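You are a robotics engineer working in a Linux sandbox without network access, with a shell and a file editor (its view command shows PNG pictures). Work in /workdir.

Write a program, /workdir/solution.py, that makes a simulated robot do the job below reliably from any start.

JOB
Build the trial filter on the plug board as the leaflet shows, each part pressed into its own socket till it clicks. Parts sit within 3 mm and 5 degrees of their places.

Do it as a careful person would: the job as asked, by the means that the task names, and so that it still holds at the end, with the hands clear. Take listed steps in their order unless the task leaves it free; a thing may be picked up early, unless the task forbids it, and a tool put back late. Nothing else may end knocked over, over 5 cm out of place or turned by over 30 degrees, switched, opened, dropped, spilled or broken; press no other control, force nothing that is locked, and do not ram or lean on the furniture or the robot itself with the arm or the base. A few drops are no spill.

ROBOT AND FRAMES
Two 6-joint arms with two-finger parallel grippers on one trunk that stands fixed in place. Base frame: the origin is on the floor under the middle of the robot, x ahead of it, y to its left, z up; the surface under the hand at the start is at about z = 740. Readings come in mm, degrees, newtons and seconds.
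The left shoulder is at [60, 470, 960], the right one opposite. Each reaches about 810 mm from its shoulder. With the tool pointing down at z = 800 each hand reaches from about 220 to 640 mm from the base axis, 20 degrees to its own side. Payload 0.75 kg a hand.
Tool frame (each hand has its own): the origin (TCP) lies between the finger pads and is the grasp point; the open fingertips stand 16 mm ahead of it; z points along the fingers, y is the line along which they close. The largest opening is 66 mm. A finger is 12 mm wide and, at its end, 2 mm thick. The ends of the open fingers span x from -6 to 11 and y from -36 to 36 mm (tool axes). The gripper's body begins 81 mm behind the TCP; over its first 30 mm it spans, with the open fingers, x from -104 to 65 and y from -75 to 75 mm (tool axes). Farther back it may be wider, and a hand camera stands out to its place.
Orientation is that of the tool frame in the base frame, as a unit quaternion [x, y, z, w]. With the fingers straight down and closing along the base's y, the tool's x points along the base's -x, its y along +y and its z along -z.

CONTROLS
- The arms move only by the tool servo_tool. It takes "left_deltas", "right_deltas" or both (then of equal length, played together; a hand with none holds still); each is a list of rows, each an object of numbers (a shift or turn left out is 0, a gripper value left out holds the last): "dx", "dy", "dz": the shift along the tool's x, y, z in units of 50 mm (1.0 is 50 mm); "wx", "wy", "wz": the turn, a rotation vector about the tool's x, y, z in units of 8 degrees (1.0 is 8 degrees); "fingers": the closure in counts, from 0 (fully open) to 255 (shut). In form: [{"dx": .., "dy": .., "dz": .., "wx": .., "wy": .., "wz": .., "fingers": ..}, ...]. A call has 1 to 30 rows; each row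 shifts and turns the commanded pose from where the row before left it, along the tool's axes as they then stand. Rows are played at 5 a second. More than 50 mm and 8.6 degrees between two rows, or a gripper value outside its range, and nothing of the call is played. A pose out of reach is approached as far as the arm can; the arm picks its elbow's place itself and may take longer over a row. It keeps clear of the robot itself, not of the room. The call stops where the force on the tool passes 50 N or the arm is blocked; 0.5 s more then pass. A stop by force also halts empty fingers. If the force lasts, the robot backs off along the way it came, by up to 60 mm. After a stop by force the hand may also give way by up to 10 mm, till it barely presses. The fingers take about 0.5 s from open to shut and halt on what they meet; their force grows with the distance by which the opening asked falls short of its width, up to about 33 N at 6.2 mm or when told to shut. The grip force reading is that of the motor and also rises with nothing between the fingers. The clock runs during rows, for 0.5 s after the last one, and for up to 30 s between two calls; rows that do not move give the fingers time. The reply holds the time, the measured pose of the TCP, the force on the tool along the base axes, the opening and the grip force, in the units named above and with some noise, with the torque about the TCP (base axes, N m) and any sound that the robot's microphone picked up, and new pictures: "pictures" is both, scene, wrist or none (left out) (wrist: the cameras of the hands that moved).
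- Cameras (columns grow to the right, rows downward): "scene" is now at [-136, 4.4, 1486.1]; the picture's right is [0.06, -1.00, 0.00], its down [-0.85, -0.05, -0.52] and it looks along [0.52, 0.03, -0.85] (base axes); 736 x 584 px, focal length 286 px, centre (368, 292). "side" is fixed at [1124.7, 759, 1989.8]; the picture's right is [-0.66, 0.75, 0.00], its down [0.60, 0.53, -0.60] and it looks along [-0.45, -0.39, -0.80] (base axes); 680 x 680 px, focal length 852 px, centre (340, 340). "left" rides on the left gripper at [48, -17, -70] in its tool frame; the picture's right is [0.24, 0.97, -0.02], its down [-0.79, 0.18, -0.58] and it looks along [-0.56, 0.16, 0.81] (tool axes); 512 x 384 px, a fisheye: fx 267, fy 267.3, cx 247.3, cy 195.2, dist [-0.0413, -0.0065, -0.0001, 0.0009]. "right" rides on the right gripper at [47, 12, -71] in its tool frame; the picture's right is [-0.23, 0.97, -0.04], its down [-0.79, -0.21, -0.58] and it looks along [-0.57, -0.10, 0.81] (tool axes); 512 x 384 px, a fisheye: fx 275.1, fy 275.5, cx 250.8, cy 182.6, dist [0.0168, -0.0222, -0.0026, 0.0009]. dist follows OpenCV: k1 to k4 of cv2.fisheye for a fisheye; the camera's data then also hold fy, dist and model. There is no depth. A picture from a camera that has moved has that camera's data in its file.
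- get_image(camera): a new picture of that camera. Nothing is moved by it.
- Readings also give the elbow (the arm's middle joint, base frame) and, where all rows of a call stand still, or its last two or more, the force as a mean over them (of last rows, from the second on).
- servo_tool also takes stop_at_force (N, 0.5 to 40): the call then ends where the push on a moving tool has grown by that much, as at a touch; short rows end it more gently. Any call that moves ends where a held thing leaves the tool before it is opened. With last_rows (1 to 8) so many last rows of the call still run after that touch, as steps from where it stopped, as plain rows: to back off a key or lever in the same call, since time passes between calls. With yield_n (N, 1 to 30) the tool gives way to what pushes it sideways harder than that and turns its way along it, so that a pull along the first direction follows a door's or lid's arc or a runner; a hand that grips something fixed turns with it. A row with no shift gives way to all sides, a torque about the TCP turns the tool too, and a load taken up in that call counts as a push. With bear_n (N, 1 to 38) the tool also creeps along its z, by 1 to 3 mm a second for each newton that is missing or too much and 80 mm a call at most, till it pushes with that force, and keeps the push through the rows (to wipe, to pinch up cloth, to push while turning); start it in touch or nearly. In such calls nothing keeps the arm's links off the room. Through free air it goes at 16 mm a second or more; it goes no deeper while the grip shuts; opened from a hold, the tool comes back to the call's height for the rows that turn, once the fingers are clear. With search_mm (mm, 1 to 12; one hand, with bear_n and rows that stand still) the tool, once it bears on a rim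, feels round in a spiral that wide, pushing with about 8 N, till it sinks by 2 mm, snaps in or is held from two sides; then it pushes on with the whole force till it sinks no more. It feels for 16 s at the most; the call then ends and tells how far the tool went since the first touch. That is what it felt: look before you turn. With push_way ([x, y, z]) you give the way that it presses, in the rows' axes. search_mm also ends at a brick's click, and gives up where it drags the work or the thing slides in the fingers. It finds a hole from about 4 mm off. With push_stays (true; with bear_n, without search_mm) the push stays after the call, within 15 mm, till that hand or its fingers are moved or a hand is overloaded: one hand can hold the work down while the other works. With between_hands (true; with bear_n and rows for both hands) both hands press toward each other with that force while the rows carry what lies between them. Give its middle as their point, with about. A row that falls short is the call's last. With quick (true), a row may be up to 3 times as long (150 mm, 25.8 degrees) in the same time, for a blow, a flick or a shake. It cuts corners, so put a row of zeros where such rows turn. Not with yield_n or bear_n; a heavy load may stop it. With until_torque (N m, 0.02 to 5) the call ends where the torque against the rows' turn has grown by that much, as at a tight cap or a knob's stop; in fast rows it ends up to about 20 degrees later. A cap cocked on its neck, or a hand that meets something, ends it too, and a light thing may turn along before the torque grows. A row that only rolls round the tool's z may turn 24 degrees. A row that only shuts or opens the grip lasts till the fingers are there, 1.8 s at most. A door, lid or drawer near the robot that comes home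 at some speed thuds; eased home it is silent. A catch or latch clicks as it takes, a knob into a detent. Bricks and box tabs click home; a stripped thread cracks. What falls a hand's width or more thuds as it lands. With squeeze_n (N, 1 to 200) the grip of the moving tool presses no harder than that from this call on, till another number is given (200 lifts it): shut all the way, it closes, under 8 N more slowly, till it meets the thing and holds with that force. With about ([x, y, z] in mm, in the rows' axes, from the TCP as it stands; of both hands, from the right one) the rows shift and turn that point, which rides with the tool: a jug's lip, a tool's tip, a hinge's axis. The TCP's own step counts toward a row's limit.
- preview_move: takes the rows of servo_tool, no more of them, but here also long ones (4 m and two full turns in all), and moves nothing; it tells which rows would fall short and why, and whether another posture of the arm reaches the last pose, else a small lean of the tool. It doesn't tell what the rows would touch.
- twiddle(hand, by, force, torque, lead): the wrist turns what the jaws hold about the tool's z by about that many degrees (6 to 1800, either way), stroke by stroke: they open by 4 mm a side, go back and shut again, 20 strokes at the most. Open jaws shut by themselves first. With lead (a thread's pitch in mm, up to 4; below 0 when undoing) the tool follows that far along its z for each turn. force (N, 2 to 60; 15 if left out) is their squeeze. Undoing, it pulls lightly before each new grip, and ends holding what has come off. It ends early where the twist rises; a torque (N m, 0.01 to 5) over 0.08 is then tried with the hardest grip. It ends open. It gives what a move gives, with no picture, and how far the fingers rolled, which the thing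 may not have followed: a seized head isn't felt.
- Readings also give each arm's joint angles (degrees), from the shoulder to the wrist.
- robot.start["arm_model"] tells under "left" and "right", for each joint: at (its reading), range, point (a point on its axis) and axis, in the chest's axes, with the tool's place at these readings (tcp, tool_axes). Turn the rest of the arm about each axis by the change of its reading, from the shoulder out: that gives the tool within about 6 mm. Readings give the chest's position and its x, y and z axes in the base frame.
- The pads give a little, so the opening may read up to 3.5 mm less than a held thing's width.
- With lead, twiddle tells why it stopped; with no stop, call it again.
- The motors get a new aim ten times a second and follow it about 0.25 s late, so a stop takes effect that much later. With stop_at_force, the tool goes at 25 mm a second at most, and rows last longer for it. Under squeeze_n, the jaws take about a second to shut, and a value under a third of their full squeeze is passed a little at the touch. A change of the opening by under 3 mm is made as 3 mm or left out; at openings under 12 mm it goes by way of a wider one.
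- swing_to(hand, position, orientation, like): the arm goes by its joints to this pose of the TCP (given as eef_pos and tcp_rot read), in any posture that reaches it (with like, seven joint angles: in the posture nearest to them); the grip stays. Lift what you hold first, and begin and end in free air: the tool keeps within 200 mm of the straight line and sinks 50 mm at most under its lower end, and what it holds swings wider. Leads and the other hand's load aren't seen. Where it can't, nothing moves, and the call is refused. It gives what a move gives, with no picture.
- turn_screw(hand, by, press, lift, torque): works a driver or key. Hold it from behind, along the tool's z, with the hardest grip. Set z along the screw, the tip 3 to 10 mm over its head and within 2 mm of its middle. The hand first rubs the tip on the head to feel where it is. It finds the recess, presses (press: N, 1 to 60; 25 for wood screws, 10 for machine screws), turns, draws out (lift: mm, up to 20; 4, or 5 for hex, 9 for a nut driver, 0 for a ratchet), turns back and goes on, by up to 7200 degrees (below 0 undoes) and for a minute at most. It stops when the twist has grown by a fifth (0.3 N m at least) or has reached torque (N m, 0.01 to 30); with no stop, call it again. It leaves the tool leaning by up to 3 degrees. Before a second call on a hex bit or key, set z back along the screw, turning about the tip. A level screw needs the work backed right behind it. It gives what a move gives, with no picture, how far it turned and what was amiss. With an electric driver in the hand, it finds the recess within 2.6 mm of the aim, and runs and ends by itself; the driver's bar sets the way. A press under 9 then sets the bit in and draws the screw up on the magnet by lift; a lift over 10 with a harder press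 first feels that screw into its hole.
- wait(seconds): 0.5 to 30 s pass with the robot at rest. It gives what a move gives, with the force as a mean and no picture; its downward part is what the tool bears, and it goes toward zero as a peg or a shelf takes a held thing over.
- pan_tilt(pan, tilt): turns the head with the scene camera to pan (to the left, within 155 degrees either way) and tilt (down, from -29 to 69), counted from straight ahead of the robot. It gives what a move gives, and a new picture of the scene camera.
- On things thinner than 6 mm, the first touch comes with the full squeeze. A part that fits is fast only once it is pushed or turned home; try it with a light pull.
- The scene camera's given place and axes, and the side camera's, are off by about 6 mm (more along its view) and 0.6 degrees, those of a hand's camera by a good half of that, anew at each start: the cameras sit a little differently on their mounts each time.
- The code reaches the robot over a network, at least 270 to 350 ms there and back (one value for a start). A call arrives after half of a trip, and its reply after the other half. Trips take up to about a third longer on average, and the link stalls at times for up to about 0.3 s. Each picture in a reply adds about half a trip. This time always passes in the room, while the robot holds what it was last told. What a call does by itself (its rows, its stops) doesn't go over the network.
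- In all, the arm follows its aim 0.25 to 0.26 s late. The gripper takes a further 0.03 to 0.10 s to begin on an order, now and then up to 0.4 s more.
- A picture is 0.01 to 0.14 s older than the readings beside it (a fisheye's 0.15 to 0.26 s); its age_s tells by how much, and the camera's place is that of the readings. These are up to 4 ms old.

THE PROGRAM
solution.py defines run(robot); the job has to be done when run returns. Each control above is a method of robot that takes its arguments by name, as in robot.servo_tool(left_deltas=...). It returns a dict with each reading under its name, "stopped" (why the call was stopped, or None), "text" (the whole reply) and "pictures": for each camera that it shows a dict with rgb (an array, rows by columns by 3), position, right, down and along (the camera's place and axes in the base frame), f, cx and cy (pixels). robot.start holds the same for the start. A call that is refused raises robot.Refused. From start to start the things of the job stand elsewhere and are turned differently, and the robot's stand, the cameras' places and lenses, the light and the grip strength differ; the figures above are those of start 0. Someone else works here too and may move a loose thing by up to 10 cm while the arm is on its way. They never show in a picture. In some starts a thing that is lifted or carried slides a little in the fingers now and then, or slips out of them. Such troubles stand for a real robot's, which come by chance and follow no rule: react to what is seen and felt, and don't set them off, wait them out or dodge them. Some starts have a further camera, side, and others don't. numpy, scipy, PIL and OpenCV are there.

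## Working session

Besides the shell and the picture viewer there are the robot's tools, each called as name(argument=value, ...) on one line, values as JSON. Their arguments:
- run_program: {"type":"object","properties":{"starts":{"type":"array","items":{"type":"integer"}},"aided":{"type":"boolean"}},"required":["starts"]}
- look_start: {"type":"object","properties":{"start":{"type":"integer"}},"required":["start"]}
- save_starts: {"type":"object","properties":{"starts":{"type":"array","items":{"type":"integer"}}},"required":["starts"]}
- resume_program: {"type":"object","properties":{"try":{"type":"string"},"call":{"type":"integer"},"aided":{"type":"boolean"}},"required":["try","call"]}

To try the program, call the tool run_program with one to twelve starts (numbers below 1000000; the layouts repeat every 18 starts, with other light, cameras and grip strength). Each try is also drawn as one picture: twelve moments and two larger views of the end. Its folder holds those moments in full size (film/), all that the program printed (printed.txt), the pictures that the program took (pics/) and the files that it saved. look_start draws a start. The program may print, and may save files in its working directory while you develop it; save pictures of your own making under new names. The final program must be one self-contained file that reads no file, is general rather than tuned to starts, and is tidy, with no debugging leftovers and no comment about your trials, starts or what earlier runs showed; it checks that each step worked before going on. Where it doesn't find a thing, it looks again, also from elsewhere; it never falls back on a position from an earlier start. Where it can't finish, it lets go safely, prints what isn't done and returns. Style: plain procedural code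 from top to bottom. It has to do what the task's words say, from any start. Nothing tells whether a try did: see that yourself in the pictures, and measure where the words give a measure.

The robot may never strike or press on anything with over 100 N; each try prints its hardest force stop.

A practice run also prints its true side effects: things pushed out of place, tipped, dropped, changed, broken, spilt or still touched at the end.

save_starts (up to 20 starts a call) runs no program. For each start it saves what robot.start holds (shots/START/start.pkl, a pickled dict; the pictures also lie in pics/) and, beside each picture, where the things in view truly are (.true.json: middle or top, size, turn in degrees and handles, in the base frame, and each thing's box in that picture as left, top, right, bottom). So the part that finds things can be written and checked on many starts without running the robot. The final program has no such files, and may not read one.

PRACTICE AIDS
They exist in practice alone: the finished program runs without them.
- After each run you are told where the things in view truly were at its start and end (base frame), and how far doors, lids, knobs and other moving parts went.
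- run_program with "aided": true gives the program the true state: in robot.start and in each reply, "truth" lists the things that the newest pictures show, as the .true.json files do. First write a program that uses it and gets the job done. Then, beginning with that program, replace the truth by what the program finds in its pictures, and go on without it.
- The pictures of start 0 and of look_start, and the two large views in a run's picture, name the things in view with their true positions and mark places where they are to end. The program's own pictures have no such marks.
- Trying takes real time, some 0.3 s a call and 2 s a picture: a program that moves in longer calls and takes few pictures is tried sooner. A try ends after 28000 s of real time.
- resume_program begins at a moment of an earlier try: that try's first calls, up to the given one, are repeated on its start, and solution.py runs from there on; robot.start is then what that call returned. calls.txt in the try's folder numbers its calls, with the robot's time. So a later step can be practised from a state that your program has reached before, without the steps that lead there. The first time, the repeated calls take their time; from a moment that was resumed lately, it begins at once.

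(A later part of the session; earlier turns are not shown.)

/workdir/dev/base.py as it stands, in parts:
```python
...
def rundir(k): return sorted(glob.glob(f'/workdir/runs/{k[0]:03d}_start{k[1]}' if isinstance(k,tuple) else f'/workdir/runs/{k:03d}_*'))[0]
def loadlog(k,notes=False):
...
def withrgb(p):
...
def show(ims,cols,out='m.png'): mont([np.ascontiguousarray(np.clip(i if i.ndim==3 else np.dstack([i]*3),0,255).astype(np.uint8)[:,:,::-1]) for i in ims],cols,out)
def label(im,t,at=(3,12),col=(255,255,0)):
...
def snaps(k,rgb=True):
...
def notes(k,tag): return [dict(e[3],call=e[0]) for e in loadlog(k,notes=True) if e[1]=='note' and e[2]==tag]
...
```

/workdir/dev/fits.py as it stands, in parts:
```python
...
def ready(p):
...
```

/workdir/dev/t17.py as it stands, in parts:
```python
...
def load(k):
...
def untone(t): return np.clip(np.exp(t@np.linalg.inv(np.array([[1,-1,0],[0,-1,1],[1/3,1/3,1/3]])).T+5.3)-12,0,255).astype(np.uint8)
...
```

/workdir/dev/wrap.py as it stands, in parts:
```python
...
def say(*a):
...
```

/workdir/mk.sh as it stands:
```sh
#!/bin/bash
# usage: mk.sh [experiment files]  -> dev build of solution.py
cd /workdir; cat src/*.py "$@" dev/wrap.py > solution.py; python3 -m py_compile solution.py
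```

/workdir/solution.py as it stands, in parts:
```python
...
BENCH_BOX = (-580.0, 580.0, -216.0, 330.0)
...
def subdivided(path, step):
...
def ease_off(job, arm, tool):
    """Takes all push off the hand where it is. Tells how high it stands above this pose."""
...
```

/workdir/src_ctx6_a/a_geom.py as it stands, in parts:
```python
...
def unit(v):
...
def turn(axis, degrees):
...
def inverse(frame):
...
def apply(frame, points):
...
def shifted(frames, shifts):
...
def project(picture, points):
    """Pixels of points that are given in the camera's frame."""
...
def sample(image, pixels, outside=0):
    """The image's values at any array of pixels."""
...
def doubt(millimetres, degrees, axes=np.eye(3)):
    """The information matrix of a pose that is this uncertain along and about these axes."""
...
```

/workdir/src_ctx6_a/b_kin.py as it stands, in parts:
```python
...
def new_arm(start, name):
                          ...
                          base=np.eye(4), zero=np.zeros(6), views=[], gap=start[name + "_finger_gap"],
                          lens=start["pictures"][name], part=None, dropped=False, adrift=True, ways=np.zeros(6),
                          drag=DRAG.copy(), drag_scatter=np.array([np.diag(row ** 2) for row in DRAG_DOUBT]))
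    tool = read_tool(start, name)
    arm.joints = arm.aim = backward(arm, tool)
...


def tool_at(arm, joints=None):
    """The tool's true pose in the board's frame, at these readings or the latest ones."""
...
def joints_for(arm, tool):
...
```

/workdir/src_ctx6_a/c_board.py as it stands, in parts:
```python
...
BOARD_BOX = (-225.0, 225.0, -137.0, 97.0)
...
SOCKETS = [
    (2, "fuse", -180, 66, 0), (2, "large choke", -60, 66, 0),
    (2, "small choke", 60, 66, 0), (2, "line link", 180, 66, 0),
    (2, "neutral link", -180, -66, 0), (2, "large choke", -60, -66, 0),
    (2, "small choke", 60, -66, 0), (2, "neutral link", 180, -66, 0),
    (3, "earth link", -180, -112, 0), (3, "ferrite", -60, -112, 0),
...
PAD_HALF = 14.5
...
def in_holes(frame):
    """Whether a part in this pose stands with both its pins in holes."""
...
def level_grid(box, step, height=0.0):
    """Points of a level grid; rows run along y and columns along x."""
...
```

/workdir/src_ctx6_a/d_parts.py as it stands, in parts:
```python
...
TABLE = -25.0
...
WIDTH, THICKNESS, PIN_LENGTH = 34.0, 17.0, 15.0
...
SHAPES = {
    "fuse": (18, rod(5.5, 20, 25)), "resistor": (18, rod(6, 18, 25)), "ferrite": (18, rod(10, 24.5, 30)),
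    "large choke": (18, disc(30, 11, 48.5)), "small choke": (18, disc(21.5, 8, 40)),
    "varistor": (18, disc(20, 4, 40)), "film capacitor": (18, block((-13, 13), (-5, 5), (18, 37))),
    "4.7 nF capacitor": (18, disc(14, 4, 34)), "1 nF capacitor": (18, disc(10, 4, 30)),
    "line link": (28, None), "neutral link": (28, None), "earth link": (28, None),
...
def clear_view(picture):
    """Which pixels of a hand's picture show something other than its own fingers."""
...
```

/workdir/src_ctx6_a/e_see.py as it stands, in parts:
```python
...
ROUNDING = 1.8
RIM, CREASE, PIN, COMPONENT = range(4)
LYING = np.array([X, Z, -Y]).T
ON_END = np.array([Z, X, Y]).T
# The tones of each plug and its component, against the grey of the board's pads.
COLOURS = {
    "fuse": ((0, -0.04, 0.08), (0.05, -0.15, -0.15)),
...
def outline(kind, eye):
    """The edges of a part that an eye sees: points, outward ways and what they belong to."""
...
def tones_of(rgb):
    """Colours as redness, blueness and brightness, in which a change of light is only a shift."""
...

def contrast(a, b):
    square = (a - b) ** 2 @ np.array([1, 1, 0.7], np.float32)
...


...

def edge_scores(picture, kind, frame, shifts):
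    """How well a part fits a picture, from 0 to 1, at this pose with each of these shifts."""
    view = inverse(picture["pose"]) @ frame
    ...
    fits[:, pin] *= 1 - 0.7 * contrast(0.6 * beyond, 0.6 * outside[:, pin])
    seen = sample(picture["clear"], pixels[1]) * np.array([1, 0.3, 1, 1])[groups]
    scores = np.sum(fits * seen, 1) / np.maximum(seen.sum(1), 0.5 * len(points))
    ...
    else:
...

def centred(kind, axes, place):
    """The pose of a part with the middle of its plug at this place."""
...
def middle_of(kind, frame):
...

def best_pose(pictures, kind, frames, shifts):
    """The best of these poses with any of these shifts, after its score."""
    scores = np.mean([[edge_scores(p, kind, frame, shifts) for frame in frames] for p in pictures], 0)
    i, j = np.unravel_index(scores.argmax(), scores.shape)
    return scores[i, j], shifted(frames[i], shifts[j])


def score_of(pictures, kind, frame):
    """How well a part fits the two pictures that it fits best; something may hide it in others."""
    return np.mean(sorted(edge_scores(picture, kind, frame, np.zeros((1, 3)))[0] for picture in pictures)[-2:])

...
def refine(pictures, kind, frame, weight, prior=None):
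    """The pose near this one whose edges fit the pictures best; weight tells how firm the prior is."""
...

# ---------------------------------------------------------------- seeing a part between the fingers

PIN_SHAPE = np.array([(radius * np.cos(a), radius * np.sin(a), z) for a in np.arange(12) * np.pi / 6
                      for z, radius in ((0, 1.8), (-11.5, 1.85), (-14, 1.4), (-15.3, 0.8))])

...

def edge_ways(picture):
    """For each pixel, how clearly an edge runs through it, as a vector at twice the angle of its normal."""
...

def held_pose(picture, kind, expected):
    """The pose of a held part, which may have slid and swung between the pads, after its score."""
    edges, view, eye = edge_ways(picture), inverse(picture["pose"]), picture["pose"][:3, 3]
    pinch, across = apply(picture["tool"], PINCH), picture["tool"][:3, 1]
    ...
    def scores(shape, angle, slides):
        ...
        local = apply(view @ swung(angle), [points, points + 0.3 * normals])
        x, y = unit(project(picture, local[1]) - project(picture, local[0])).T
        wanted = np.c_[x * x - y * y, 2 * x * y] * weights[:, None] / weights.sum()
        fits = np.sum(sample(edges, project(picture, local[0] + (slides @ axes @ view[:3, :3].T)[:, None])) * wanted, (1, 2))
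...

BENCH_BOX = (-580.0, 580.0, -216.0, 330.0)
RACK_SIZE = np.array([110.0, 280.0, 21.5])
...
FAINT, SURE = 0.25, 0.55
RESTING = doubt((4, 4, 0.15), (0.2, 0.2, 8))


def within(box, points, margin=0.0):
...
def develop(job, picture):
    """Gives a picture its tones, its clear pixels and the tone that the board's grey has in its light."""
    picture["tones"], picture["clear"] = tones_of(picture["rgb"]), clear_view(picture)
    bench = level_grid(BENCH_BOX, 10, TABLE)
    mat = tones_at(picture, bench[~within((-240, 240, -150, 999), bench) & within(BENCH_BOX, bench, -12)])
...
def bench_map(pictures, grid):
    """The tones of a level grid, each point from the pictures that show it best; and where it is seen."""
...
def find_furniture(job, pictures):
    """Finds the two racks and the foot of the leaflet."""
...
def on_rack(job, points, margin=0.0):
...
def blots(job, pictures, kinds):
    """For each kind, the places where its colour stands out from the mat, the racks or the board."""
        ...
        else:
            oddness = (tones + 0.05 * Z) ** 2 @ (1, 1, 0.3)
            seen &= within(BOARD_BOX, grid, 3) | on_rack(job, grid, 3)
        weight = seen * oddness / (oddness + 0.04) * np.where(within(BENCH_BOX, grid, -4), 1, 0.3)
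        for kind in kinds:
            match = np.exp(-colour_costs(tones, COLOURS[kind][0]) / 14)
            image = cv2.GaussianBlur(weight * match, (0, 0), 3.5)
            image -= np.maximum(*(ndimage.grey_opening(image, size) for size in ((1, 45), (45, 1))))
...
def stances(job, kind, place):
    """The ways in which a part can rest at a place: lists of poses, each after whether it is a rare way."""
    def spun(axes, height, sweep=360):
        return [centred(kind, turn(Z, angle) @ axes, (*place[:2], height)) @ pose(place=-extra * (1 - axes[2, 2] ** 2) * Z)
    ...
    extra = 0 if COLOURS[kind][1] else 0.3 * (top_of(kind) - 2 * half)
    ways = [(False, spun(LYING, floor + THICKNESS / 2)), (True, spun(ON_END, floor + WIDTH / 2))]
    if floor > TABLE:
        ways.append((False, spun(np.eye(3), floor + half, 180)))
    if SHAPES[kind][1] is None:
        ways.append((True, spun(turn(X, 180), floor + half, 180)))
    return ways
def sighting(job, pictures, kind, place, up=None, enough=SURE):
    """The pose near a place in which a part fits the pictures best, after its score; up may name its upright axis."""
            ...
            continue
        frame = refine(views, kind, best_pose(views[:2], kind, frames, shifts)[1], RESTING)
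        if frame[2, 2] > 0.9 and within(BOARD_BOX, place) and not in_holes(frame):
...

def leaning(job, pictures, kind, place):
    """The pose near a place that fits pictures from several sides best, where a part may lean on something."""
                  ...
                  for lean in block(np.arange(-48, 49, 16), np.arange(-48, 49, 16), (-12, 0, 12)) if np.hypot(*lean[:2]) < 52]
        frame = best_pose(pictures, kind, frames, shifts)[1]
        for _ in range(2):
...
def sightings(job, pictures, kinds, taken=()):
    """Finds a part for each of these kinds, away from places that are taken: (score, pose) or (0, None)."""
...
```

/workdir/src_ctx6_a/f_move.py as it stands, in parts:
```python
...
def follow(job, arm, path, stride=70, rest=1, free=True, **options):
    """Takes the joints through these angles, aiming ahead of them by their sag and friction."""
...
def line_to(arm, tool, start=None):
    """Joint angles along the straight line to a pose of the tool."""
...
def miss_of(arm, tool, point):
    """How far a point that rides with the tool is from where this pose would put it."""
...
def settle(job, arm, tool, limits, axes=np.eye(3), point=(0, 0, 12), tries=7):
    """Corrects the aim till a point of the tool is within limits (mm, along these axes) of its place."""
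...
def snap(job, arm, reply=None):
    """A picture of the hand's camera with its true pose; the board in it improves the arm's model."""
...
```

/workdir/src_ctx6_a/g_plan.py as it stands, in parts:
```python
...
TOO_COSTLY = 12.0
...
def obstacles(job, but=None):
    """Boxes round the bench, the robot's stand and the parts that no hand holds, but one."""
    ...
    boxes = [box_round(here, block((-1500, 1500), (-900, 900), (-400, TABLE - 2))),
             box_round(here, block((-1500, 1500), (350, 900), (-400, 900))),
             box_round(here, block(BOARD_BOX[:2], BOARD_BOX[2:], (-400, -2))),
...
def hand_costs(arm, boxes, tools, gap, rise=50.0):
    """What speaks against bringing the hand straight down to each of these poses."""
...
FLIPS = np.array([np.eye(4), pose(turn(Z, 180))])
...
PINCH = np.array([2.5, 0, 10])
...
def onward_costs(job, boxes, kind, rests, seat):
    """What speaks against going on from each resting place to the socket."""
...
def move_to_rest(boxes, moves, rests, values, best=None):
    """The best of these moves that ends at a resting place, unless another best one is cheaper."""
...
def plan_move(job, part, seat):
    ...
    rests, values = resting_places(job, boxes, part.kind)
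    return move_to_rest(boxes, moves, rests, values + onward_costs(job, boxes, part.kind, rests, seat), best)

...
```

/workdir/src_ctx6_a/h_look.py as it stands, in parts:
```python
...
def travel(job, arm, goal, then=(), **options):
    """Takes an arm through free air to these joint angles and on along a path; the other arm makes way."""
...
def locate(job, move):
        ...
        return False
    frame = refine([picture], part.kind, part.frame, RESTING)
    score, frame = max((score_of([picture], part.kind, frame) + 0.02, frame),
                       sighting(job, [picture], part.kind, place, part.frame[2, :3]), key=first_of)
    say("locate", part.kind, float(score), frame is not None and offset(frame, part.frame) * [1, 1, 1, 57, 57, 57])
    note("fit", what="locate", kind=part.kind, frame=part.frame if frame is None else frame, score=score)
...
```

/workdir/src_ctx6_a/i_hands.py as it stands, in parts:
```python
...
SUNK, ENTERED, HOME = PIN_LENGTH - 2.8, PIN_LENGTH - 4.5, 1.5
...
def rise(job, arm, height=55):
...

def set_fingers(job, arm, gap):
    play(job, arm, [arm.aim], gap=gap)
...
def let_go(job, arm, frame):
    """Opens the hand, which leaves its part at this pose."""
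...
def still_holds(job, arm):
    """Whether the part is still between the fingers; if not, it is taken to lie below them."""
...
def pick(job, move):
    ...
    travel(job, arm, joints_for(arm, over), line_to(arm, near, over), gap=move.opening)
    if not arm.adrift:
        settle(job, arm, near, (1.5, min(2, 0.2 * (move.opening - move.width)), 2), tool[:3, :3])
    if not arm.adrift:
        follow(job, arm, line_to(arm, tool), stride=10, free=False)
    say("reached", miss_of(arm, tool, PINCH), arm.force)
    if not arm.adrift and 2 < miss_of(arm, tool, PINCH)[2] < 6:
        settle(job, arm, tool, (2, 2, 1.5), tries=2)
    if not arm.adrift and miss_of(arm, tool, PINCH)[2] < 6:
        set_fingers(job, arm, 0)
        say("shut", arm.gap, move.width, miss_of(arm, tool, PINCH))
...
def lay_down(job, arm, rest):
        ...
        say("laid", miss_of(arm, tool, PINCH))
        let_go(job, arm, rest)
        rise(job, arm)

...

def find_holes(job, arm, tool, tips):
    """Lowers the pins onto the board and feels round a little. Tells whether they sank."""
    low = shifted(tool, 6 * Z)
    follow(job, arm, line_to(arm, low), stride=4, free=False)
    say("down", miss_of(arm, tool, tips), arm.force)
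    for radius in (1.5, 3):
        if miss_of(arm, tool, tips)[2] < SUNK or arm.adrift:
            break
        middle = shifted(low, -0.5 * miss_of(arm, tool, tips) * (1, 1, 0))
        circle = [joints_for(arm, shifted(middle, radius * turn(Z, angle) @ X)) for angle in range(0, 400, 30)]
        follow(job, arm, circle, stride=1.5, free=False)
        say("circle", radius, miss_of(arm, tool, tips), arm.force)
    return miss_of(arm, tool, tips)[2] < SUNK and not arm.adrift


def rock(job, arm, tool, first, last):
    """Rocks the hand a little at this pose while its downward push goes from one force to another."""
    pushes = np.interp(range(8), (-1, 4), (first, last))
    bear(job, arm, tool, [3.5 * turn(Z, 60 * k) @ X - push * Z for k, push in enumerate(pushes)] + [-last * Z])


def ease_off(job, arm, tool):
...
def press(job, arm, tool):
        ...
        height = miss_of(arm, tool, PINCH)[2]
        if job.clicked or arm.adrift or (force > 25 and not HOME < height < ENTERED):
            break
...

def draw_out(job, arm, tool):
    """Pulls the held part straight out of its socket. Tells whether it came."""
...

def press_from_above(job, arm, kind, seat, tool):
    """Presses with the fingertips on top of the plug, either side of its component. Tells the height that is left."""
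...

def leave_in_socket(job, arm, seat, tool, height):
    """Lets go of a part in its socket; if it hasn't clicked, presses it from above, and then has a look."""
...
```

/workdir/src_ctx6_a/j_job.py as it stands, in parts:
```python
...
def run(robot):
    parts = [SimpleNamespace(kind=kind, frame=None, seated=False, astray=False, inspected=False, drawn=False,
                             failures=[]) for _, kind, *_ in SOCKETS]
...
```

```bash
cd /workdir; cat > dev/w6.py <<'E'
# survey regression against the close looks of the same run
from t17 import *
for s in map(int,sys.argv[2:]):
    k=(int(sys.argv[1]),s); t=time.time(); job,S=load(k); n=notes(k,'arms')[0]['call']; S=[p for p in snaps(k,rgb=False) if p['call']<=n][-18:]; S=[withrgb(p) for p in S]
    for p in S: develop(job,p)
    find_furniture(job,S); K=[k for _,k,*_ in SOCKETS]; F=[(sc,kk,P) for kk,(sc,P) in zip(K,sightings(job,S,K)) if sc]
    L=[f for f in notes(k,'fit') if f['what']=='locate' and f['score']>.45]; bad=[]
    for sc,kk,P in F:
        d=min([(np.linalg.norm(middle_of(kk,P)-middle_of(kk,f['frame'])),np.degrees(np.arccos(min(1,P[:3,2]@f['frame'][:3,2])))) for f in L if f['kind']==kk] or [(99,0)])
        if d[0]>4 or d[1]>12: bad.append('%s %.2f %.0fmm %.0fdeg at %.0f,%.0f'%(kk,sc,*d,*P[:2,3]))
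    print(s,f'{time.time()-t:.0f}s found',len(F),np.sort([f[0] for f in F])[[0,1,2,3,10,-1]],bad,flush=True)
E
cd dev; python w6.py 20 15 16 19 21 22 > /tmp/a.txt & python w6.py 20 24 25 26 29 54 > /tmp/b.txt; wait; cat /tmp/a.txt /tmp/b.txt
cd ..; python - <<'E'
p='src/e_see.py'; s=open(p).read()
old=s[s.index('def edge_ways(picture):'):s.index('def held_pose(')]
s=s.replace(old,'')
s=s.replace('''def contrast(a, b):''','''def edges_of(tones):
    """For each pixel, how clearly an edge runs through it, as a vector at twice the angle of its normal."""
    dx, dy = (cv2.Sobel(tones, cv2.CV_32F, *order) / 8 for order in ((1, 0), (0, 1)))
    xx, yy, xy = (np.sum(a * b, 2) for a, b in ((dx, dx), (dy, dy), (dx, dy)))
    usual = (xx + yy + 0.01 ** 2) * (cv2.GaussianBlur(xx + yy, (0, 0), 2.5) + 0.02 ** 2)
    return np.dstack([xx - yy, 2 * xy]) / np.sqrt(usual)[..., None]


def doubled(normals):
    x, y = normals.T
    return np.c_[x * x - y * y, 2 * x * y]


def contrast(a, b):''',1)
s=s.replace('''def edge_scores(picture, kind, frame, shifts):
    """How well a part fits a picture, from 0 to 1, at this pose with each of these shifts."""''','''def rough_scores(picture, kind, frame, shifts):
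    """How well a part's colours fit a picture, from 0 to 1, at this pose with each of these shifts."""''')
s=s.replace('''def centred(kind, axes, place):''','''def fine_scores(picture, kind, frame, shifts):
    """The same, but it also counts whether the picture's edges run along the part's."""
    view = inverse(picture["pose"])
    points, normals, groups = outline(kind, inverse(view @ frame)[:3, 3])
    points, beside = apply(view @ frame, [points, points + 0.3 * normals])
    across = unit(project(picture, beside) - project(picture, points))
    pixels = project(picture, points + (shifts @ view[:3, :3].T)[:, None])
    fits = np.max([np.sum(sample(picture["edges"], pixels + k * across) * doubled(across), 2) for k in (-1, 0, 1)], 0)
    seen = sample(picture["clear"], pixels) * EDGE_WEIGHTS[groups]
    sharpness = np.sum(np.minimum(fits, 1) * seen, 1) / np.maximum(seen.sum(1), 0.5 * len(points))
    return 0.7 * rough_scores(picture, kind, frame, shifts) + 0.55 * sharpness - 0.22


def centred(kind, axes, place):''',1)
s=s.replace('''np.array([1, 0.3, 1, 1])[groups]''','EDGE_WEIGHTS[groups]')
s=s.replace('''RIM, CREASE, PIN, COMPONENT = range(4)
''','''RIM, CREASE, PIN, COMPONENT = range(4)
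EDGE_WEIGHTS = np.array([1, 0.3, 1, 1])
''')
s=s.replace('''def best_pose(pictures, kind, frames, shifts):
    """The best of these poses with any of these shifts, after its score."""
    scores = np.mean([[edge_scores(p, kind, frame, shifts) for frame in frames] for p in pictures], 0)
    i, j = np.unravel_index(scores.argmax(), scores.shape)
    return scores[i, j], shifted(frames[i], shifts[j])
''','''def spun(kind, frame, angle):
    return centred(kind, turn(Z, angle) @ frame[:3, :3], middle_of(kind, frame))


def best_pose(pictures, kind, frames, shifts, scorer):
    """The best of these poses with any of these shifts."""
    scores = np.mean([[scorer(picture, kind, frame, shifts) for frame in frames] for picture in pictures], 0)
    i, j = np.unravel_index(scores.argmax(), scores.shape)
    return shifted(frames[i], shifts[j])
''')
s=s.replace("np.mean(sorted(edge_scores(","np.mean(sorted(fine_scores(")
s=s.replace('''

# ---------------------------------------------------------------- seeing a part between the fingers
''','''

def refine_resting(pictures, kind, frame):
    """The pose near this one, at the same level, that fits the pictures best, after its score."""
    shifts = level_grid((-3, 3.1, -3, 3.1), 0.75).reshape(-1, 3)
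    frame = best_pose(pictures, kind, [spun(kind, frame, angle) for angle in (-6, -3, 0, 3, 6)], shifts, fine_scores)
    exact = refine(pictures, kind, frame, RESTING)
    return max((score_of(pictures, kind, exact), exact), (score_of(pictures, kind, frame) - 0.03, frame), key=first_of)


# ---------------------------------------------------------------- seeing a part between the fingers
''')
s=s.replace('edges, view, eye = edge_ways(picture), inverse(picture["pose"]), picture["pose"][:3, 3]','edges, view, eye = picture["edges"], inverse(picture["pose"]), picture["pose"][:3, 3]')
s=s.replace('''        x, y = unit(project(picture, local[1]) - project(picture, local[0])).T
        wanted = np.c_[x * x - y * y, 2 * x * y] * weights[:, None] / weights.sum()''','''        wanted = doubled(unit(project(picture, local[1]) - project(picture, local[0]))) * weights[:, None] / weights.sum()''')
s=s.replace('''RESTING = doubt((4, 4, 0.15), (0.2, 0.2, 8))
''','')
s=s.replace('''ON_END = np.array([Z, X, Y]).T
''','''ON_END = np.array([Z, X, Y]).T
RESTING = doubt((4, 4, 0.15), (0.2, 0.2, 8))
''')
s=s.replace('''    """Gives a picture its tones, its clear pixels and the tone that the board's grey has in its light."""
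    picture["tones"], picture["clear"] = tones_of(picture["rgb"]), clear_view(picture)
''','''    """Gives a picture its tones, edges and clear pixels, and the tone that the board's grey has in its light."""
    picture["tones"] = tones_of(picture["rgb"])
    picture["edges"], picture["clear"] = edges_of(picture["tones"]), clear_view(picture)
''')
s=s.replace('''    def spun(axes, height, sweep=360):''','''    def all_round(axes, height, sweep=360):''').replace('spun(LYING','all_round(LYING').replace('spun(ON_END','all_round(ON_END').replace('spun(np.eye(3)','all_round(np.eye(3)').replace('spun(turn(X, 180)','all_round(turn(X, 180)')
old=s[s.index('        frame = refine(views, kind, best_pose(views[:2]'):s.index('def leaning(')]
s=s.replace(old,'''        score, frame = refine_resting(views, kind, best_pose(views[:2], kind, frames, shifts, rough_scores))
        if frame[2, 2] > 0.9 and within(BOARD_BOX, place) and not in_holes(frame):
            continue
        best = max(best, (score, frame), key=first_of)
        if SHAPES[kind][1] is None and score > FAINT:
            best = max(best, *[refine_resting(views, kind, spun(kind, frame, angle)) for angle in (90, 180, 270)], key=first_of)
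    return best


''')
s=s.replace("frame = best_pose(pictures, kind, frames, shifts)[1]","frame = best_pose(pictures, kind, frames, shifts, rough_scores)")
s=s.replace('''            oddness = (tones + 0.05 * Z) ** 2 @ (1, 1, 0.3)
            seen &= within(BOARD_BOX, grid, 3) | on_rack(job, grid, 3)
''','''            seen &= within(BOARD_BOX, grid, 3) | on_rack(job, grid, 3)
            blank = within(BOARD_BOX, grid, -6) & np.all([~within((x, x, y, y), grid, PAD_HALF + 7) for _, _, x, y, _ in SOCKETS], 0)
            paper = np.median(tones[blank & seen], 0) if np.any(blank & seen) else np.zeros(3)
            oddness = np.where(blank, 2 * (tones - paper) ** 2 @ (1, 1, 0.3), (tones + 0.05 * Z) ** 2 @ (1, 1, 0.3))
''')
open(p,'w').write(s)
p='src/h_look.py'; s=open(p).read()
old=s[s.index('    frame = refine([picture], part.kind, part.frame, RESTING)'):s.index('    say("locate"')]
s=s.replace(old,'''    score, frame = refine_resting([picture], part.kind, part.frame)
    score, frame = max((score + 0.02, frame), sighting(job, [picture], part.kind, place, part.frame[2, :3]), key=first_of)
''')
open(p,'w').write(s)
E
grep -n edge_scores src/*; cd dev; python w6.py 20 15 16 19 21 22 > /tmp/a.txt & python w6.py 20 24 25 26 29 54 > /tmp/b.txt; wait; cat /tmp/a.txt /tmp/b.txt
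```

```text
15 14s found 20 [0.47 0.52 0.59 0.6  0.67 0.85] []
16 21s found 20 [0.44 0.54 0.57 0.6  0.7  0.83] ['ferrite 0.44 1mm 180deg at 242,-170']
19 24s found 20 [0.52 0.52 0.53 0.53 0.67 0.81] []
21 12s found 20 [0.58 0.63 0.65 0.65 0.75 0.82] []
22 16s found 20 [0.52 0.52 0.58 0.61 0.68 0.85] []
24 11s found 20 [0.53 0.59 0.65 0.65 0.71 0.86] []
25 24s found 20 [0.36 0.5  0.53 0.53 0.66 0.83] ['1 nF capacitor 0.36 3mm 169deg at 247,75']
26 18s found 20 [0.55 0.57 0.57 0.6  0.69 0.81] []
29 18s found 20 [0.55 0.56 0.57 0.59 0.7  0.81] ['4.7 nF capacitor 0.57 384mm 172deg at 494,-81']
54 21s found 20 [0.58 0.59 0.59 0.59 0.68 0.82] []
15 12s found 20 [0.6  0.63 0.63 0.66 0.73 0.9 ] []
16 17s found 20 [0.32 0.62 0.66 0.67 0.75 0.89] ['ferrite 0.32 0mm 179deg at 242,-169']
19 16s found 20 [0.57 0.61 0.61 0.62 0.73 0.86] []
21 10s found 20 [0.61 0.64 0.66 0.7  0.82 0.9 ] []
22 16s found 20 [0.51 0.56 0.65 0.65 0.75 0.91] []
24 12s found 20 [0.57 0.61 0.68 0.68 0.78 0.92] []
25 14s found 20 [0.43 0.61 0.61 0.61 0.73 0.9 ] ['1 nF capacitor 0.43 1mm 179deg at 249,73']
26 11s found 20 [0.61 0.61 0.64 0.64 0.76 0.87] []
29 10s found 20 [0.62 0.63 0.66 0.68 0.75 0.88] ['4.7 nF capacitor 0.68 384mm 171deg at 494,-81']
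54 15s found 20 [0.6  0.6  0.61 0.64 0.75 0.87] []
```

```bash
cd /workdir; python - <<'E'
p='src/e_see.py'; s=open(p).read()
old=s[s.index('        best = max(best, (score, frame), key=first_of)\n        if SHAPES'):s.index('def leaning(')]
s=s.replace(old,'''        angles = () if score < 0.15 else (90, 180, 270) if SHAPES[kind][1] is None and frame[2, 2] < 0.9 else (180,)
        best = max([best, (score, frame)] + [refine_resting(views, kind, spun(kind, frame, angle)) for angle in angles], key=first_of)
    return best


''')
open(p,'w').write(s)
E
cd dev; cat > w7.py <<'E'
from fits import *
k=(20,16); a=notes(k,'arms')[0]; job=SimpleNamespace(racks=a['racks'],leaflet=a['leaflet'])
S=snaps(k,rgb=False); job.mat=S[-1]['jobmat']
for p,f in fits(k):
    if f['what']=='search' and f['kind']=='ferrite':
        sc,fr=sightings(job,[ready(p)],['ferrite'],f['taken'])[0]; print(p['call'],sc,fr is not None and fr[:3,3]); taken=f['taken']
    if p['call']==539:
        sc,fr=refine_resting([ready(p)],'ferrite',f['frame']); print('loc',sc,fr[:3,3],f['frame'][:3,3]);  sc,fr=sighting(job,[ready(p)],'ferrite',middle_of('ferrite',f['frame'])); print('loc',sc,fr[:3,3])
for a,b in ((552,571),(572,591)):
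    P=[ready(p) for p in S if a<=p['call']<=b]; sc,fr=sightings(job,P,['ferrite'],taken)[0]; print(len(P),sc,fr is not None and fr[:3,3])
    print([i for i,q in enumerate(blots(job,P,['ferrite'])['ferrite']) if np.linalg.norm(q[:2]-(119,-91))<22])
E
python w7.py & python w6.py 20 16 25; wait
```

```text
16 17s found 20 [0.47 0.62 0.66 0.67 0.75 0.89] []
25 11s found 20 [0.61 0.61 0.61 0.66 0.74 0.9 ] []
loc 0.5442154660911342 [122.55 -84.98   8.47] [124.5  -82.92   8.48]
loc 0.5455292419105556 [122.57 -85.02   8.48]
540 0.5061902079860603 [122.46 -84.91   8.49]
544 0.430804601278437 [122.49 -84.94   8.5 ]
548 0.6210629903025868 [122.52 -84.32   8.5 ]
593 0.2868854276344406 [-263.39   28.46   13.5 ]
594 0 False
595 0 False
18 0.5626918195153459 [122.53 -84.66   8.49]
[2]
18 0.4844904918503685 [122.83 -84.86   8.5 ]
[1, 3]
```

```bash
cd /workdir/dev; cat > w8.py <<'E'
from base import *
import re
def vec(s): return [np.array(list(map(float,v.split()))) for v in re.findall(r'\[([-\d. ]+)\]',s)]
np.set_printoptions(precision=1,linewidth=220)
for s in map(int,sys.argv[2:]):
    k=(int(sys.argv[1]),s); A={a['name']:SimpleNamespace(**a) for a in notes(k,'arms')[0]['arms']}; L={e[0]:e[3] for e in loadlog(k)}
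    R={h:[] for h in A}; Dn={h:[] for h in A}
    for l in open(rundir(k)+'/say.txt'):
        if '] ' not in l: continue
        t=l.split('] ',1)[1].strip(); n=int(l.split()[0][1:])
        if t.startswith('plan') and "'" in t: h=t.split("'")[1]
        if t.startswith(('reached','down','hover')):
            a=A[h]; out=unit((a.base[:3,:3]@(np.array(L[n][h+'_eef_pos'])-a.shoulder))*(1,1,0)); m=vec(t)[0]; v=np.array([m@out,m@np.cross(Z,out),m[2],np.linalg.norm((np.array(L[n][h+'_eef_pos'])-a.shoulder)[:2]),L[n][h+'_joint angles'][3]])
            if t.startswith('hover'): hv=v
            elif t.startswith('down'): Dn[h].append(v-hv*(1,1,0,0,0))
            else: R[h].append(v)
    for h in A:
        r=np.array(R[h]); d=np.array(Dn[h]); print(s,h[0],'pick',len(r),r.mean(0)[:3],r.std(0)[:3],'plug',len(d),d.mean(0)[:2],d.std(0)[:2],'missed',d[d[:,2]>13.5,0][:12])
E
python w8.py 20 15 16 19 21 22 24 25 26 29 54
```

```text
15 l pick 25 [-0.4 -0.   0. ] [0.9 0.5 1.5] plug 16 [ 0.8 -0. ] [0.7 0.4] missed [1.8 1.6 0.6 2.2 1.8]
15 r pick 14 [-0.5 -0.2 -0.1] [0.8 0.9 0.7] plug 5 [ 0.4 -0.2] [0.5 0.5] missed []
16 l pick 23 [-1.4  0.4  0.4] [1.4 1.1 0.9] plug 16 [ 0.3 -0. ] [0.9 0.6] missed [-0.4  1.8]
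16 r pick 40 [-0.8  1.1  0.7] [1.7 1.2 3.1] plug 3 [ 0.2 -0.1] [0.1 0.2] missed []
19 l pick 28 [ 2.9 -0.1  3. ] [2.4 0.9 3.8] plug 14 [2.4 0.1] [2.1 0.6] missed [6.  5.  3.2 5.1 2.6 2.6 5.1]
19 r pick 19 [-0.9  0.2 -0. ] [1.  0.7 1.2] plug 8 [ 0.7 -0.5] [0.7 0.4] missed []
21 l pick 21 [-0.3  0.8 -0.2] [1.6 0.8 0.8] plug 13 [0.8 0.1] [0.7 0.5] missed [1.3 1. ]
21 r pick 16 [-0.3  0.2 -0.1] [1.4 0.9 1.7] plug 6 [ 1.9 -0.1] [2.4 0.4] missed [5.1 5.4]
22 l pick 17 [-0.  -0.  -0.4] [1.1 0.6 1. ] plug 8 [1.4 0.3] [1.5 0.9] missed [2.6 0.5 4.5]
22 r pick 23 [-0.4 -0.1  0.5] [1.2 0.9 3.2] plug 12 [ 1.1 -0.2] [1.4 0.6] missed [0.1 4.3 3.9]
24 l pick 25 [-1.2  1.   0. ] [1.3 1.1 1.1] plug 16 [1.4 0.4] [1.5 0.9] missed [1.6 2.5 2.7 4.  4.2]
24 r pick 10 [-0.8 -0.4  0.2] [0.8 0.5 1.1] plug 4 [ 0.3 -0. ] [0.4 0.5] missed []
25 l pick 26 [-0.6 -0.9 -0.5] [1.  1.1 1.3] plug 27 [ 2.  -0.2] [1.3 0.9] missed [3.2 4.4 4.9 2.6 2.  3.2 2.6 2.7 2.1 2.3 1.4 3.3]
25 r pick 13 [1.3 0.1 0.6] [1.4 0.8 1.3] plug 5 [ 0.8 -0.4] [0.6 0.2] missed [0.9]
26 l pick 17 [-1.6  1.5 -0.5] [1.3 1.1 0.9] plug 11 [0.7 0.5] [1.  0.6] missed [ 1.6  3.2 -0.1]
26 r pick 19 [ 1.  -0.4  0.2] [1.1 1.  1.5] plug 11 [ 0.8 -0.1] [0.6 0.4] missed [1.7 1.3 1.6 1.2]
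29 l pick 17 [-0.4  0.3  0.2] [1. 1. 1.] plug 9 [0.9 0.2] [0.8 0.5] missed [2.5 1.3 1.5]
29 r pick 21 [0.6 0.3 0. ] [1.3 0.8 1.2] plug 12 [ 0.5 -0.1] [0.9 0.4] missed [ 1.8  2.8 -0.1]
54 l pick 28 [ 0.6 -0.1  0.2] [0.9 0.9 0.9] plug 18 [ 0.6 -0.1] [0.7 0.5] missed [1.8]
54 r pick 10 [ 0.4 -0.8 -0. ] [1.3 1.  1.3] plug 2 [0.4 0.1] [0.1 0.1] missed []
```

```bash
cd /workdir/dev; cat > w9.py <<'E'
from fits import *
ims=[]
for k,a,b in (((20,21),650,693),((20,16),552,591)):
    P=[ready(p) for p in snaps(k,rgb=False) if a<=p['call']<=b]
    G=level_grid((-700,700,-300,620),2,TABLE)[::-1]; im=np.ascontiguousarray(untone(bench_map(P,G)[0]))
    for v in (-200,0,200,330,400,500): cv2.line(im,(0,(618-v)//2),(30,(618-v)//2),(255,0,0)); label(im,v,(32,(618-v)//2+4),(255,0,0))
    for u in (-600,600): cv2.line(im,((u+700)//2,0),((u+700)//2,30),(255,0,0))
    ims.append(im)
show(ims,2)
print(loadlog((20,21))[0][3]['arm_model']['left']['range'])
E
python w9.py
```

```text
[[-175.0, 175.0], [-104.0, 70.0], [0.0, 0.0], [2.0, 178.0], [-175.0, 175.0], [-105.0, 126.0], [-175.0, 175.0]]
```

View /workdir/m.png

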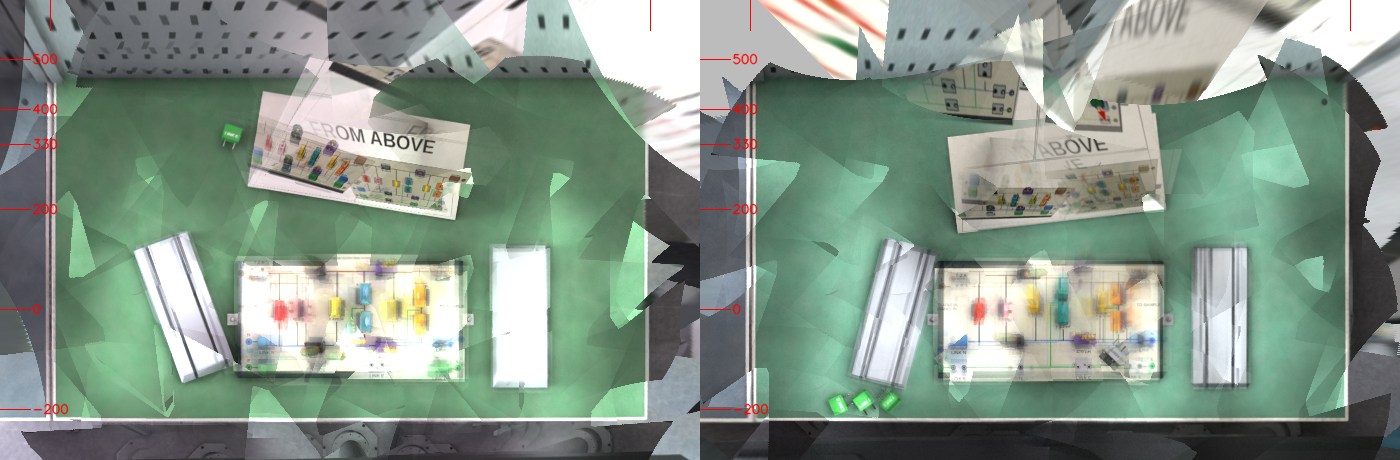

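```bash
cd /workdir; python - <<'E'
def edit(p,*pairs):
    s=open(p).read()
    for a,b in pairs:
        if isinstance(a,tuple): a=s[s.index(a[0]):s.index(a[1])] if a[1] else s[s.index(a[0]):]
        assert s.count(a)==1,(p,a,s.count(a)); s=s.replace(a,b)
    open(p,'w').write(s)
open('dev/edit.py','w').write('''def edit(p,*pairs):
    s=open(p).read()
    for a,b in pairs:
        if isinstance(a,tuple): a=s[s.index(a[0]):s.index(a[1])] if a[1] else s[s.index(a[0]):]
        assert s.count(a)==1,(p,a,s.count(a)); s=s.replace(a,b)
    open(p,'w').write(s)
''')
edit('src/e_see.py',('-216.0, 330.0)','-216.0, 390.0)'))
edit('src/g_plan.py',('(350, 900), (-400, 900)','(440, 900), (-400, 900)'),
('''    return move_to_rest(boxes, moves, rests, values + onward_costs(job, boxes, part.kind, rests, seat), best)''',
'''    values += onward_costs(job, boxes, part.kind, rests, seat) + min(0.4 * part.detours, 3)
    return move_to_rest(boxes, moves, rests, values, best)'''))
edit('src/b_kin.py',('''ways=np.zeros(6),
''','''ways=np.zeros(6),
                          skids={"pick": np.zeros(2), "plug": np.array([0.7, 0])},
'''))
edit('src/i_hands.py',
('''def set_fingers(''','''def outward_axes(arm):
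    """The level ways from an arm's shoulder toward its hand, and across that."""
    outward = unit((tool_at(arm)[:3, 3] - apply(arm.base, arm.shoulder)) * (1, 1, 0))
    return np.array([outward, np.cross(Z, outward)])


def against_skid(arm, tool, purpose):
    """This pose, shifted against the way in which the hand has lately strayed on its way down."""
    return shifted(tool, -arm.skids[purpose] @ outward_axes(arm))


def learn_skid(arm, purpose, miss):
    arm.skids[purpose] = np.clip(arm.skids[purpose] + 0.3 * np.clip(outward_axes(arm) @ miss, -4, 4), -3.5, 3.5)


def set_fingers('''),
(('''    if not arm.adrift:
        follow(job, arm, line_to(arm, tool), stride=10''','''    if not arm.adrift and miss_of(arm, tool, PINCH)[2] < 6:
        set_fingers'''),'''    if not arm.adrift:
        follow(job, arm, line_to(arm, against_skid(arm, tool, "pick")), stride=10, free=False)
        learn_skid(arm, "pick", miss_of(arm, tool, PINCH))
    say("reached", miss_of(arm, tool, PINCH), arm.force)
    if not arm.adrift and 2 < miss_of(arm, tool, PINCH)[2] < (12 if arm.force[2] < 7 else 6):
        settle(job, arm, tool, (2.5, 2.5, 2), tries=3)
'''),
('''        let_go(job, arm, rest)
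        rise''','''        arm.part.detours += 1
        let_go(job, arm, rest)
        rise'''),
(('def find_holes(','def rock('),'''def find_holes(job, arm, tool, tips):
    """Lowers the pins onto the board and feels round a little. Tells whether they sank."""
    aimed = against_skid(arm, tool, "plug")
    follow(job, arm, line_to(arm, shifted(aimed, 21 * Z)), stride=6, free=False)
    settle(job, arm, shifted(aimed, 20 * Z), (0.65, 0.65, 3.2), point=tips)
    say("hover", miss_of(arm, aimed, tips), arm.force, arm.skids["plug"])
    start = miss_of(arm, aimed, tips)
    follow(job, arm, line_to(arm, shifted(aimed, 6 * Z)), stride=4, free=False)
    say("down", miss_of(arm, tool, tips), arm.force)
    learn_skid(arm, "plug", 0.6 * (miss_of(arm, tool, tips) - start))
    for radius in (1.5, 3):
        if miss_of(arm, tool, tips)[2] < SUNK or arm.adrift:
            break
        middle = shifted(aimed, 6 * Z - 0.5 * miss_of(arm, tool, tips) * (1, 1, 0))
        circle = [joints_for(arm, shifted(middle, radius * turn(Z, angle) @ X)) for angle in range(0, 400, 30)]
        follow(job, arm, circle, stride=1.5, free=False)
        say("circle", radius, miss_of(arm, tool, tips), arm.force)
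    return miss_of(arm, tool, tips)[2] < SUNK and not arm.adrift


'''),
('''        if job.clicked or arm.adrift or (force > 25 and not HOME < height < ENTERED):''','''        if job.clicked or arm.adrift or (force > 25 and not 0 < height < ENTERED):'''),
(('def draw_out(','def press_from_above('),''),
(('def leave_in_socket(',None),'''def leave_in_socket(job, arm, seat, tool):
    """Lets go of a part in its socket and, if it hasn't clicked yet, presses it home from above."""
    part = arm.part
    let_go(job, arm, seat)
    for _ in range(2):
        if not job.clicked:
            press_from_above(job, arm, part.kind, seat, tool)
    rise(job, arm)
    part.seated, part.astray = job.clicked, not job.clicked
    say("SEATED" if part.seated else "NOT SEATED")


def plug_in(job, arm, seat):
    """Takes the held part to its socket and presses it in; where its pins don't enter, lays it down again."""
    part, boxes = arm.part, obstacles(job)
    seats = seat @ FLIPS
    seat = seats[hand_costs(arm, boxes, seats @ inverse(arm.hold), arm.gap + 4).argmin()]
    tool = seat @ inverse(arm.hold)
    over = shifted(tool, 70 * Z)
    reply = travel(job, arm, joints_for(arm, over), line_to(arm, shifted(tool, 28 * Z), over), rest=3, pictures="wrist")
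    for aside in (0, 0, 0.9, -0.9, 1.8, -1.8):
        if not still_holds(job, arm):
            return
        score, hold = see_held(job, arm, snap(job, arm, reply))
        tool, tips = seat @ inverse(hold), apply(hold, -PIN_LENGTH * Z)
        if score < 0.5 or hand_costs(arm, boxes, tool[None], arm.gap, rise=25)[0] > TOO_COSTLY:
            break
        job.clicked = False
        if find_holes(job, arm, shifted(tool, aside * seat[:3, 1]), tips):
            height = press(job, arm, tool)
            say("clicked" if job.clicked else "NO CLICK", float(height))
            if (job.clicked or height < ENTERED) and still_holds(job, arm):
                leave_in_socket(job, arm, seat, tool)
                return
        reply = follow(job, arm, line_to(arm, shifted(tool, 32 * Z)), stride=10, rest=3, free=False, pictures="wrist")
    rise(job, arm)
    put_away(job, arm, seat)
    part.astray = True
'''))
edit('src/j_job.py',('drawn=False','detours=0'))
E
grep -n 'HOME' src/*; grep -h '!!' runs/0{18,19,20}_*/say.txt | sed -E 's/^\[[0-9]+ [0-9]+s\] //; s/row [0-9]+/row/' | sort | uniq -c | sort -rn | cut -c1-250
```

```text
src/i_hands.py:6:SUNK, ENTERED, HOME = PIN_LENGTH - 2.8, PIN_LENGTH - 4.5, 1.5
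    501 !! {'heard': 'snap'}
     21 !! {'stopped': 'stopped in row (left hand): the force on the tool passed its limit at 52 N (the readings are from after the stop); the commanded pose is now the measured one'}
     18 !! {'stopped': 'stopped in row (left hand): the force on the tool passed its limit at 53 N (the readings are from after the stop); the commanded pose is now the measured one'}
     15 !! {'stopped': 'stopped in row (left hand): the force on the tool passed its limit at 54 N (the readings are from after the stop); the commanded pose is now the measured one'}
     10 !! {'stopped': 'stopped in row (left hand): the force on the tool passed its limit at 55 N (the readings are from after the stop); the commanded pose is now the measured one'}
      7 !! {'stopped': 'stopped in row (left hand): the arm was blocked; the commanded pose is now the measured one'}
      5 !! {'stopped': 'stopped in row (left hand): the force on the tool passed its limit at 51 N (the readings are from after the stop); the commanded pose is now the measured one'}
      4 !! {'stopped': 'stopped in row (left hand): the held thing left the tool; the commanded pose is now the measured one'}
      2 !! {'stopped': 'stopped in row (left hand): the force on the tool passed its limit at 58 N (the readings are from after the stop); the commanded pose is now the measured one'}
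      2 !! {'stopped': 'stopped in row (left hand): the force on the tool passed its limit at 50 N (the readings are from after the stop); the commanded pose is now the measured one'}
      2 !! {'left hand out of reach, approached as far as the arm can': 'row (row 5: joint 2 at its end (1 is at the shoulder); short by 8.0 mm and 1.0 degrees)'}
      1 !! {'stopped': 'stopped in row (right hand): the held thing left the tool; the commanded pose is now the measured one'}
      1 !! {'stopped': 'stopped in row (right hand): the force on the tool passed its limit at 54 N (the readings are from after the stop); the commanded pose is now the measured one'}
      1 !! {'stopped': 'stopped in row (right hand): the force on the tool passed its limit at 53 N (the readings are from after the stop); the commanded pose is now the measured one'}
      1 !! {'stopped': 'stopped in row (right hand): the force on the tool passed its limit at 52 N (the readings are from after the stop); the commanded pose is now the measured one'}
      1 !! {'stopped': 'stopped in row (right hand): the force on the tool passed its limit at 50 N (the readings are from after the stop); the commanded pose is now the measured one'}
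      1 !! {'stopped': 'stopped in row (left hand): the force on the tool passed its limit at 57 N (the readings are from after the stop); the commanded pose is now the measured one'}
      1 !! {'right hand out of reach, approached as far as the arm can': 'row (row 3: joint 2 at its end (1 is at the shoulder); short by 12.0 mm and 0.0 degrees)'}
      1 !! {'left hand out of reach, approached as far as the arm can': 'row (row 4: joint 2 at its end (1 is at the shoulder); short by 12.0 mm and 1.0 degrees)'}
      1 !! {'left hand out of reach, approached as far as the arm can': 'row (row 3: joint 2 at its end (1 is at the shoulder); short by 6.0 mm and 1.0 degrees)'}
      1 !! {'heard': 'pop'}
```

```bash
cd /workdir; sed -i 's/^SUNK, ENTERED, HOME = .*/SUNK, ENTERED = PIN_LENGTH - 2.8, PIN_LENGTH - 4.5/; s/^# A plug.s heights over the board: .*/# A plug'"'"'s heights over the board at which its pins have found the holes, and at which they are well in./' src/i_hands.py; grep -B3 DROPPED runs/0{16,17,18,19,20}_*/say.txt | cut -c1-170 | head -50; echo; grep -h ' held ' runs/020_*/say.txt | sed -E 's/[][]//g' | awk '{d=sqrt($5^2+$6^2+$7^2); if(d>2.5||$9^2>64) print}' | head -30
```

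```text
runs/016_start10/say.txt-[426 1094s] !! {'stops so far': '1, the hardest at 51 N'}
runs/016_start10/say.txt-[426 1094s] shut 17.70 17.00 [2.3 0.1 4.6]
runs/016_start10/say.txt-[427 1095s] !! {'stopped': 'stopped in row 5 (left hand): the held thing left the tool; the commanded pose is now the measured one', 'stops so fa
runs/016_start10/say.txt:[427 1095s] DROPPED [35.8 15.8 80.2]
--
runs/016_start12/say.txt-[243 686s] circle 4 [-1.3  4.7 15.6] [ 3.6 -4.6  8.8]
runs/016_start12/say.txt-[244 686s]    snap right 244 47 [ 0.4 -0.2  0.2  0.1  0.   0.1]
runs/016_start12/say.txt-[247 693s] !! {'stopped': 'stopped in row 8 (right hand): the held thing left the tool; the commanded pose is now the measured one', 'stopped in 
runs/016_start12/say.txt:[247 693s] DROPPED [60.4 -3.2 62.4]
--
runs/019_start22/say.txt-[2117 4986s] held 0.34 [-0.2 -0.1 -0.1 -0.  -0.1  0. ]
runs/019_start22/say.txt-[2118 4989s] !! {'stopped': 'stopped in row 5 (left hand): the arm was blocked; the commanded pose is now the measured one'}
runs/019_start22/say.txt-[2120 4992s] !! {'stopped': 'stopped in row 6 (left hand): the held thing left the tool; the commanded pose is now the measured one'}
runs/019_start22/say.txt:[2120 4992s] DROPPED [-51.8   1.9  38.8]
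--
runs/019_start22/say.txt-[2134 5028s]    snap left 2134 70 [-0.  -0.1 -0.  -0.  -0.1 -0. ]
runs/019_start22/say.txt-[2134 5028s] held 0.50 [  2.3  -0.    4.5   0.  -28.6   0. ]
runs/019_start22/say.txt-[2135 5030s] !! {'stopped': 'stopped in row 5 (left hand): the held thing left the tool; the commanded pose is now the measured one'}
runs/019_start22/say.txt:[2135 5030s] DROPPED [-33.   -0.6  86.5]
--
runs/019_start22/say.txt-[2148 5064s]    snap left 2148 70 [-0.3 -0.4  0.1 -0.  -0.   0.1]
runs/019_start22/say.txt-[2148 5064s] held 0.47 [  0.5   0.4   6.3  -0.  -24.    0. ]
runs/019_start22/say.txt-[2149 5067s] !! {'stopped': 'stopped in row 5 (left hand): the held thing left the tool; the commanded pose is now the measured one'}
runs/019_start22/say.txt:[2149 5067s] DROPPED [-34.    4.5  91.2]
--
runs/019_start22/say.txt-[2493 5884s]    snap right 2493 27 [ 0.7  1.5 -0.1 -0.1 -0.2  0.6]
runs/019_start22/say.txt-[2493 5884s] held 0.18 [-5.2 -0.1  5.7  0.   0.5  0. ]
runs/019_start22/say.txt-[2494 5887s] !! {'stopped': 'stopped in row 4 (right hand): the held thing left the tool; the commanded pose is now the measured one'}
runs/019_start22/say.txt:[2494 5887s] DROPPED [110.5   0.3  77.9]

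79 234s held 0.89  1.3  0.5  4.8  0.   3.4 -0. 
166 441s held 1.08 -0.1  0.2  0.1  0.   9.3  0. 
260 673s held 1.00 -2.8  0.1  3.7 -0.   0.  -0. 
460 1138s held 1.01  1.4  0.3  3.1 -0.   0.  -0. 
182 490s held 1.05 0.3 0.1 0.3 0.  9.6 0. 
69 236s held 0.81 -1.7  0.3  2.   0.  -3.6 -0. 
126 374s held 0.91  0.3  0.6  0.2 -0.   8.9 -0. 
322 843s held 1.03  0.2  0.4  0.1 -0.   8.7 -0. 
124 335s held 1.00  0.2  0.2 -0.1 -0.   9.   0. 
186 485s held 1.09  0.2 -0.2  0.   0.   8.8 -0. 
207 573s held 1.09  0.3 -0.2  0.1  0.   9.3 -0. 
452 1167s held 1.00 -2.7  0.1 -0.1  0.  -0.3  0. 
131 375s held 0.96 -1.5 -0.3  4.7 -0.   0.9  0. 
596 1468s held 0.93 -1.4  0.4  2.7 -0.   1.8  0. 
608 1493s held 0.85 -0.2 -0.4 -0.6 -0.  11.6  0. 
100 294s held 0.94  0.2  0.5  3.2  0.   0.7 -0. 
```

```bash
cd /workdir; cat > dev/e20.py <<'E'

# ---- experiment: weak first press, and parts let go in mid-carry
TIME_CAP=3600
import random as _rd
_press0=press
def press(job,arm,tool):
    if arm.part and _rd.random()<0.45:
        say("WEAK")
        return ease_off(job,arm,tool)
    return _press0(job,arm,tool)
_follow0=follow
def follow(job,arm,path,stride=70,**kw):
    if arm.part and stride==45 and _rd.random()<0.11:
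        fine=subdivided(np.array([arm.joints,*path]),0.05); n=max(2,int(len(fine)*_rd.uniform(0.05,0.9)))
        if within(BENCH_BOX,tool_at(arm,fine[n-1])[:3,3],-40):
            _follow0(job,arm,list(fine[1:n]),stride=45,rest=0)
            say("CHECK SLIP",arm.part.kind,tool_at(arm)[:3,3])
            set_fingers(job,arm,arm.gap+8); set_fingers(job,arm,0)
            return _follow0(job,arm,[arm.joints],**kw)
    return _follow0(job,arm,path,stride=stride,**kw)
E
./mk.sh dev/e20.py; python -m pyflakes solution.py 2>&1 | head
```

```text
python3.13: No module named pyflakes
```

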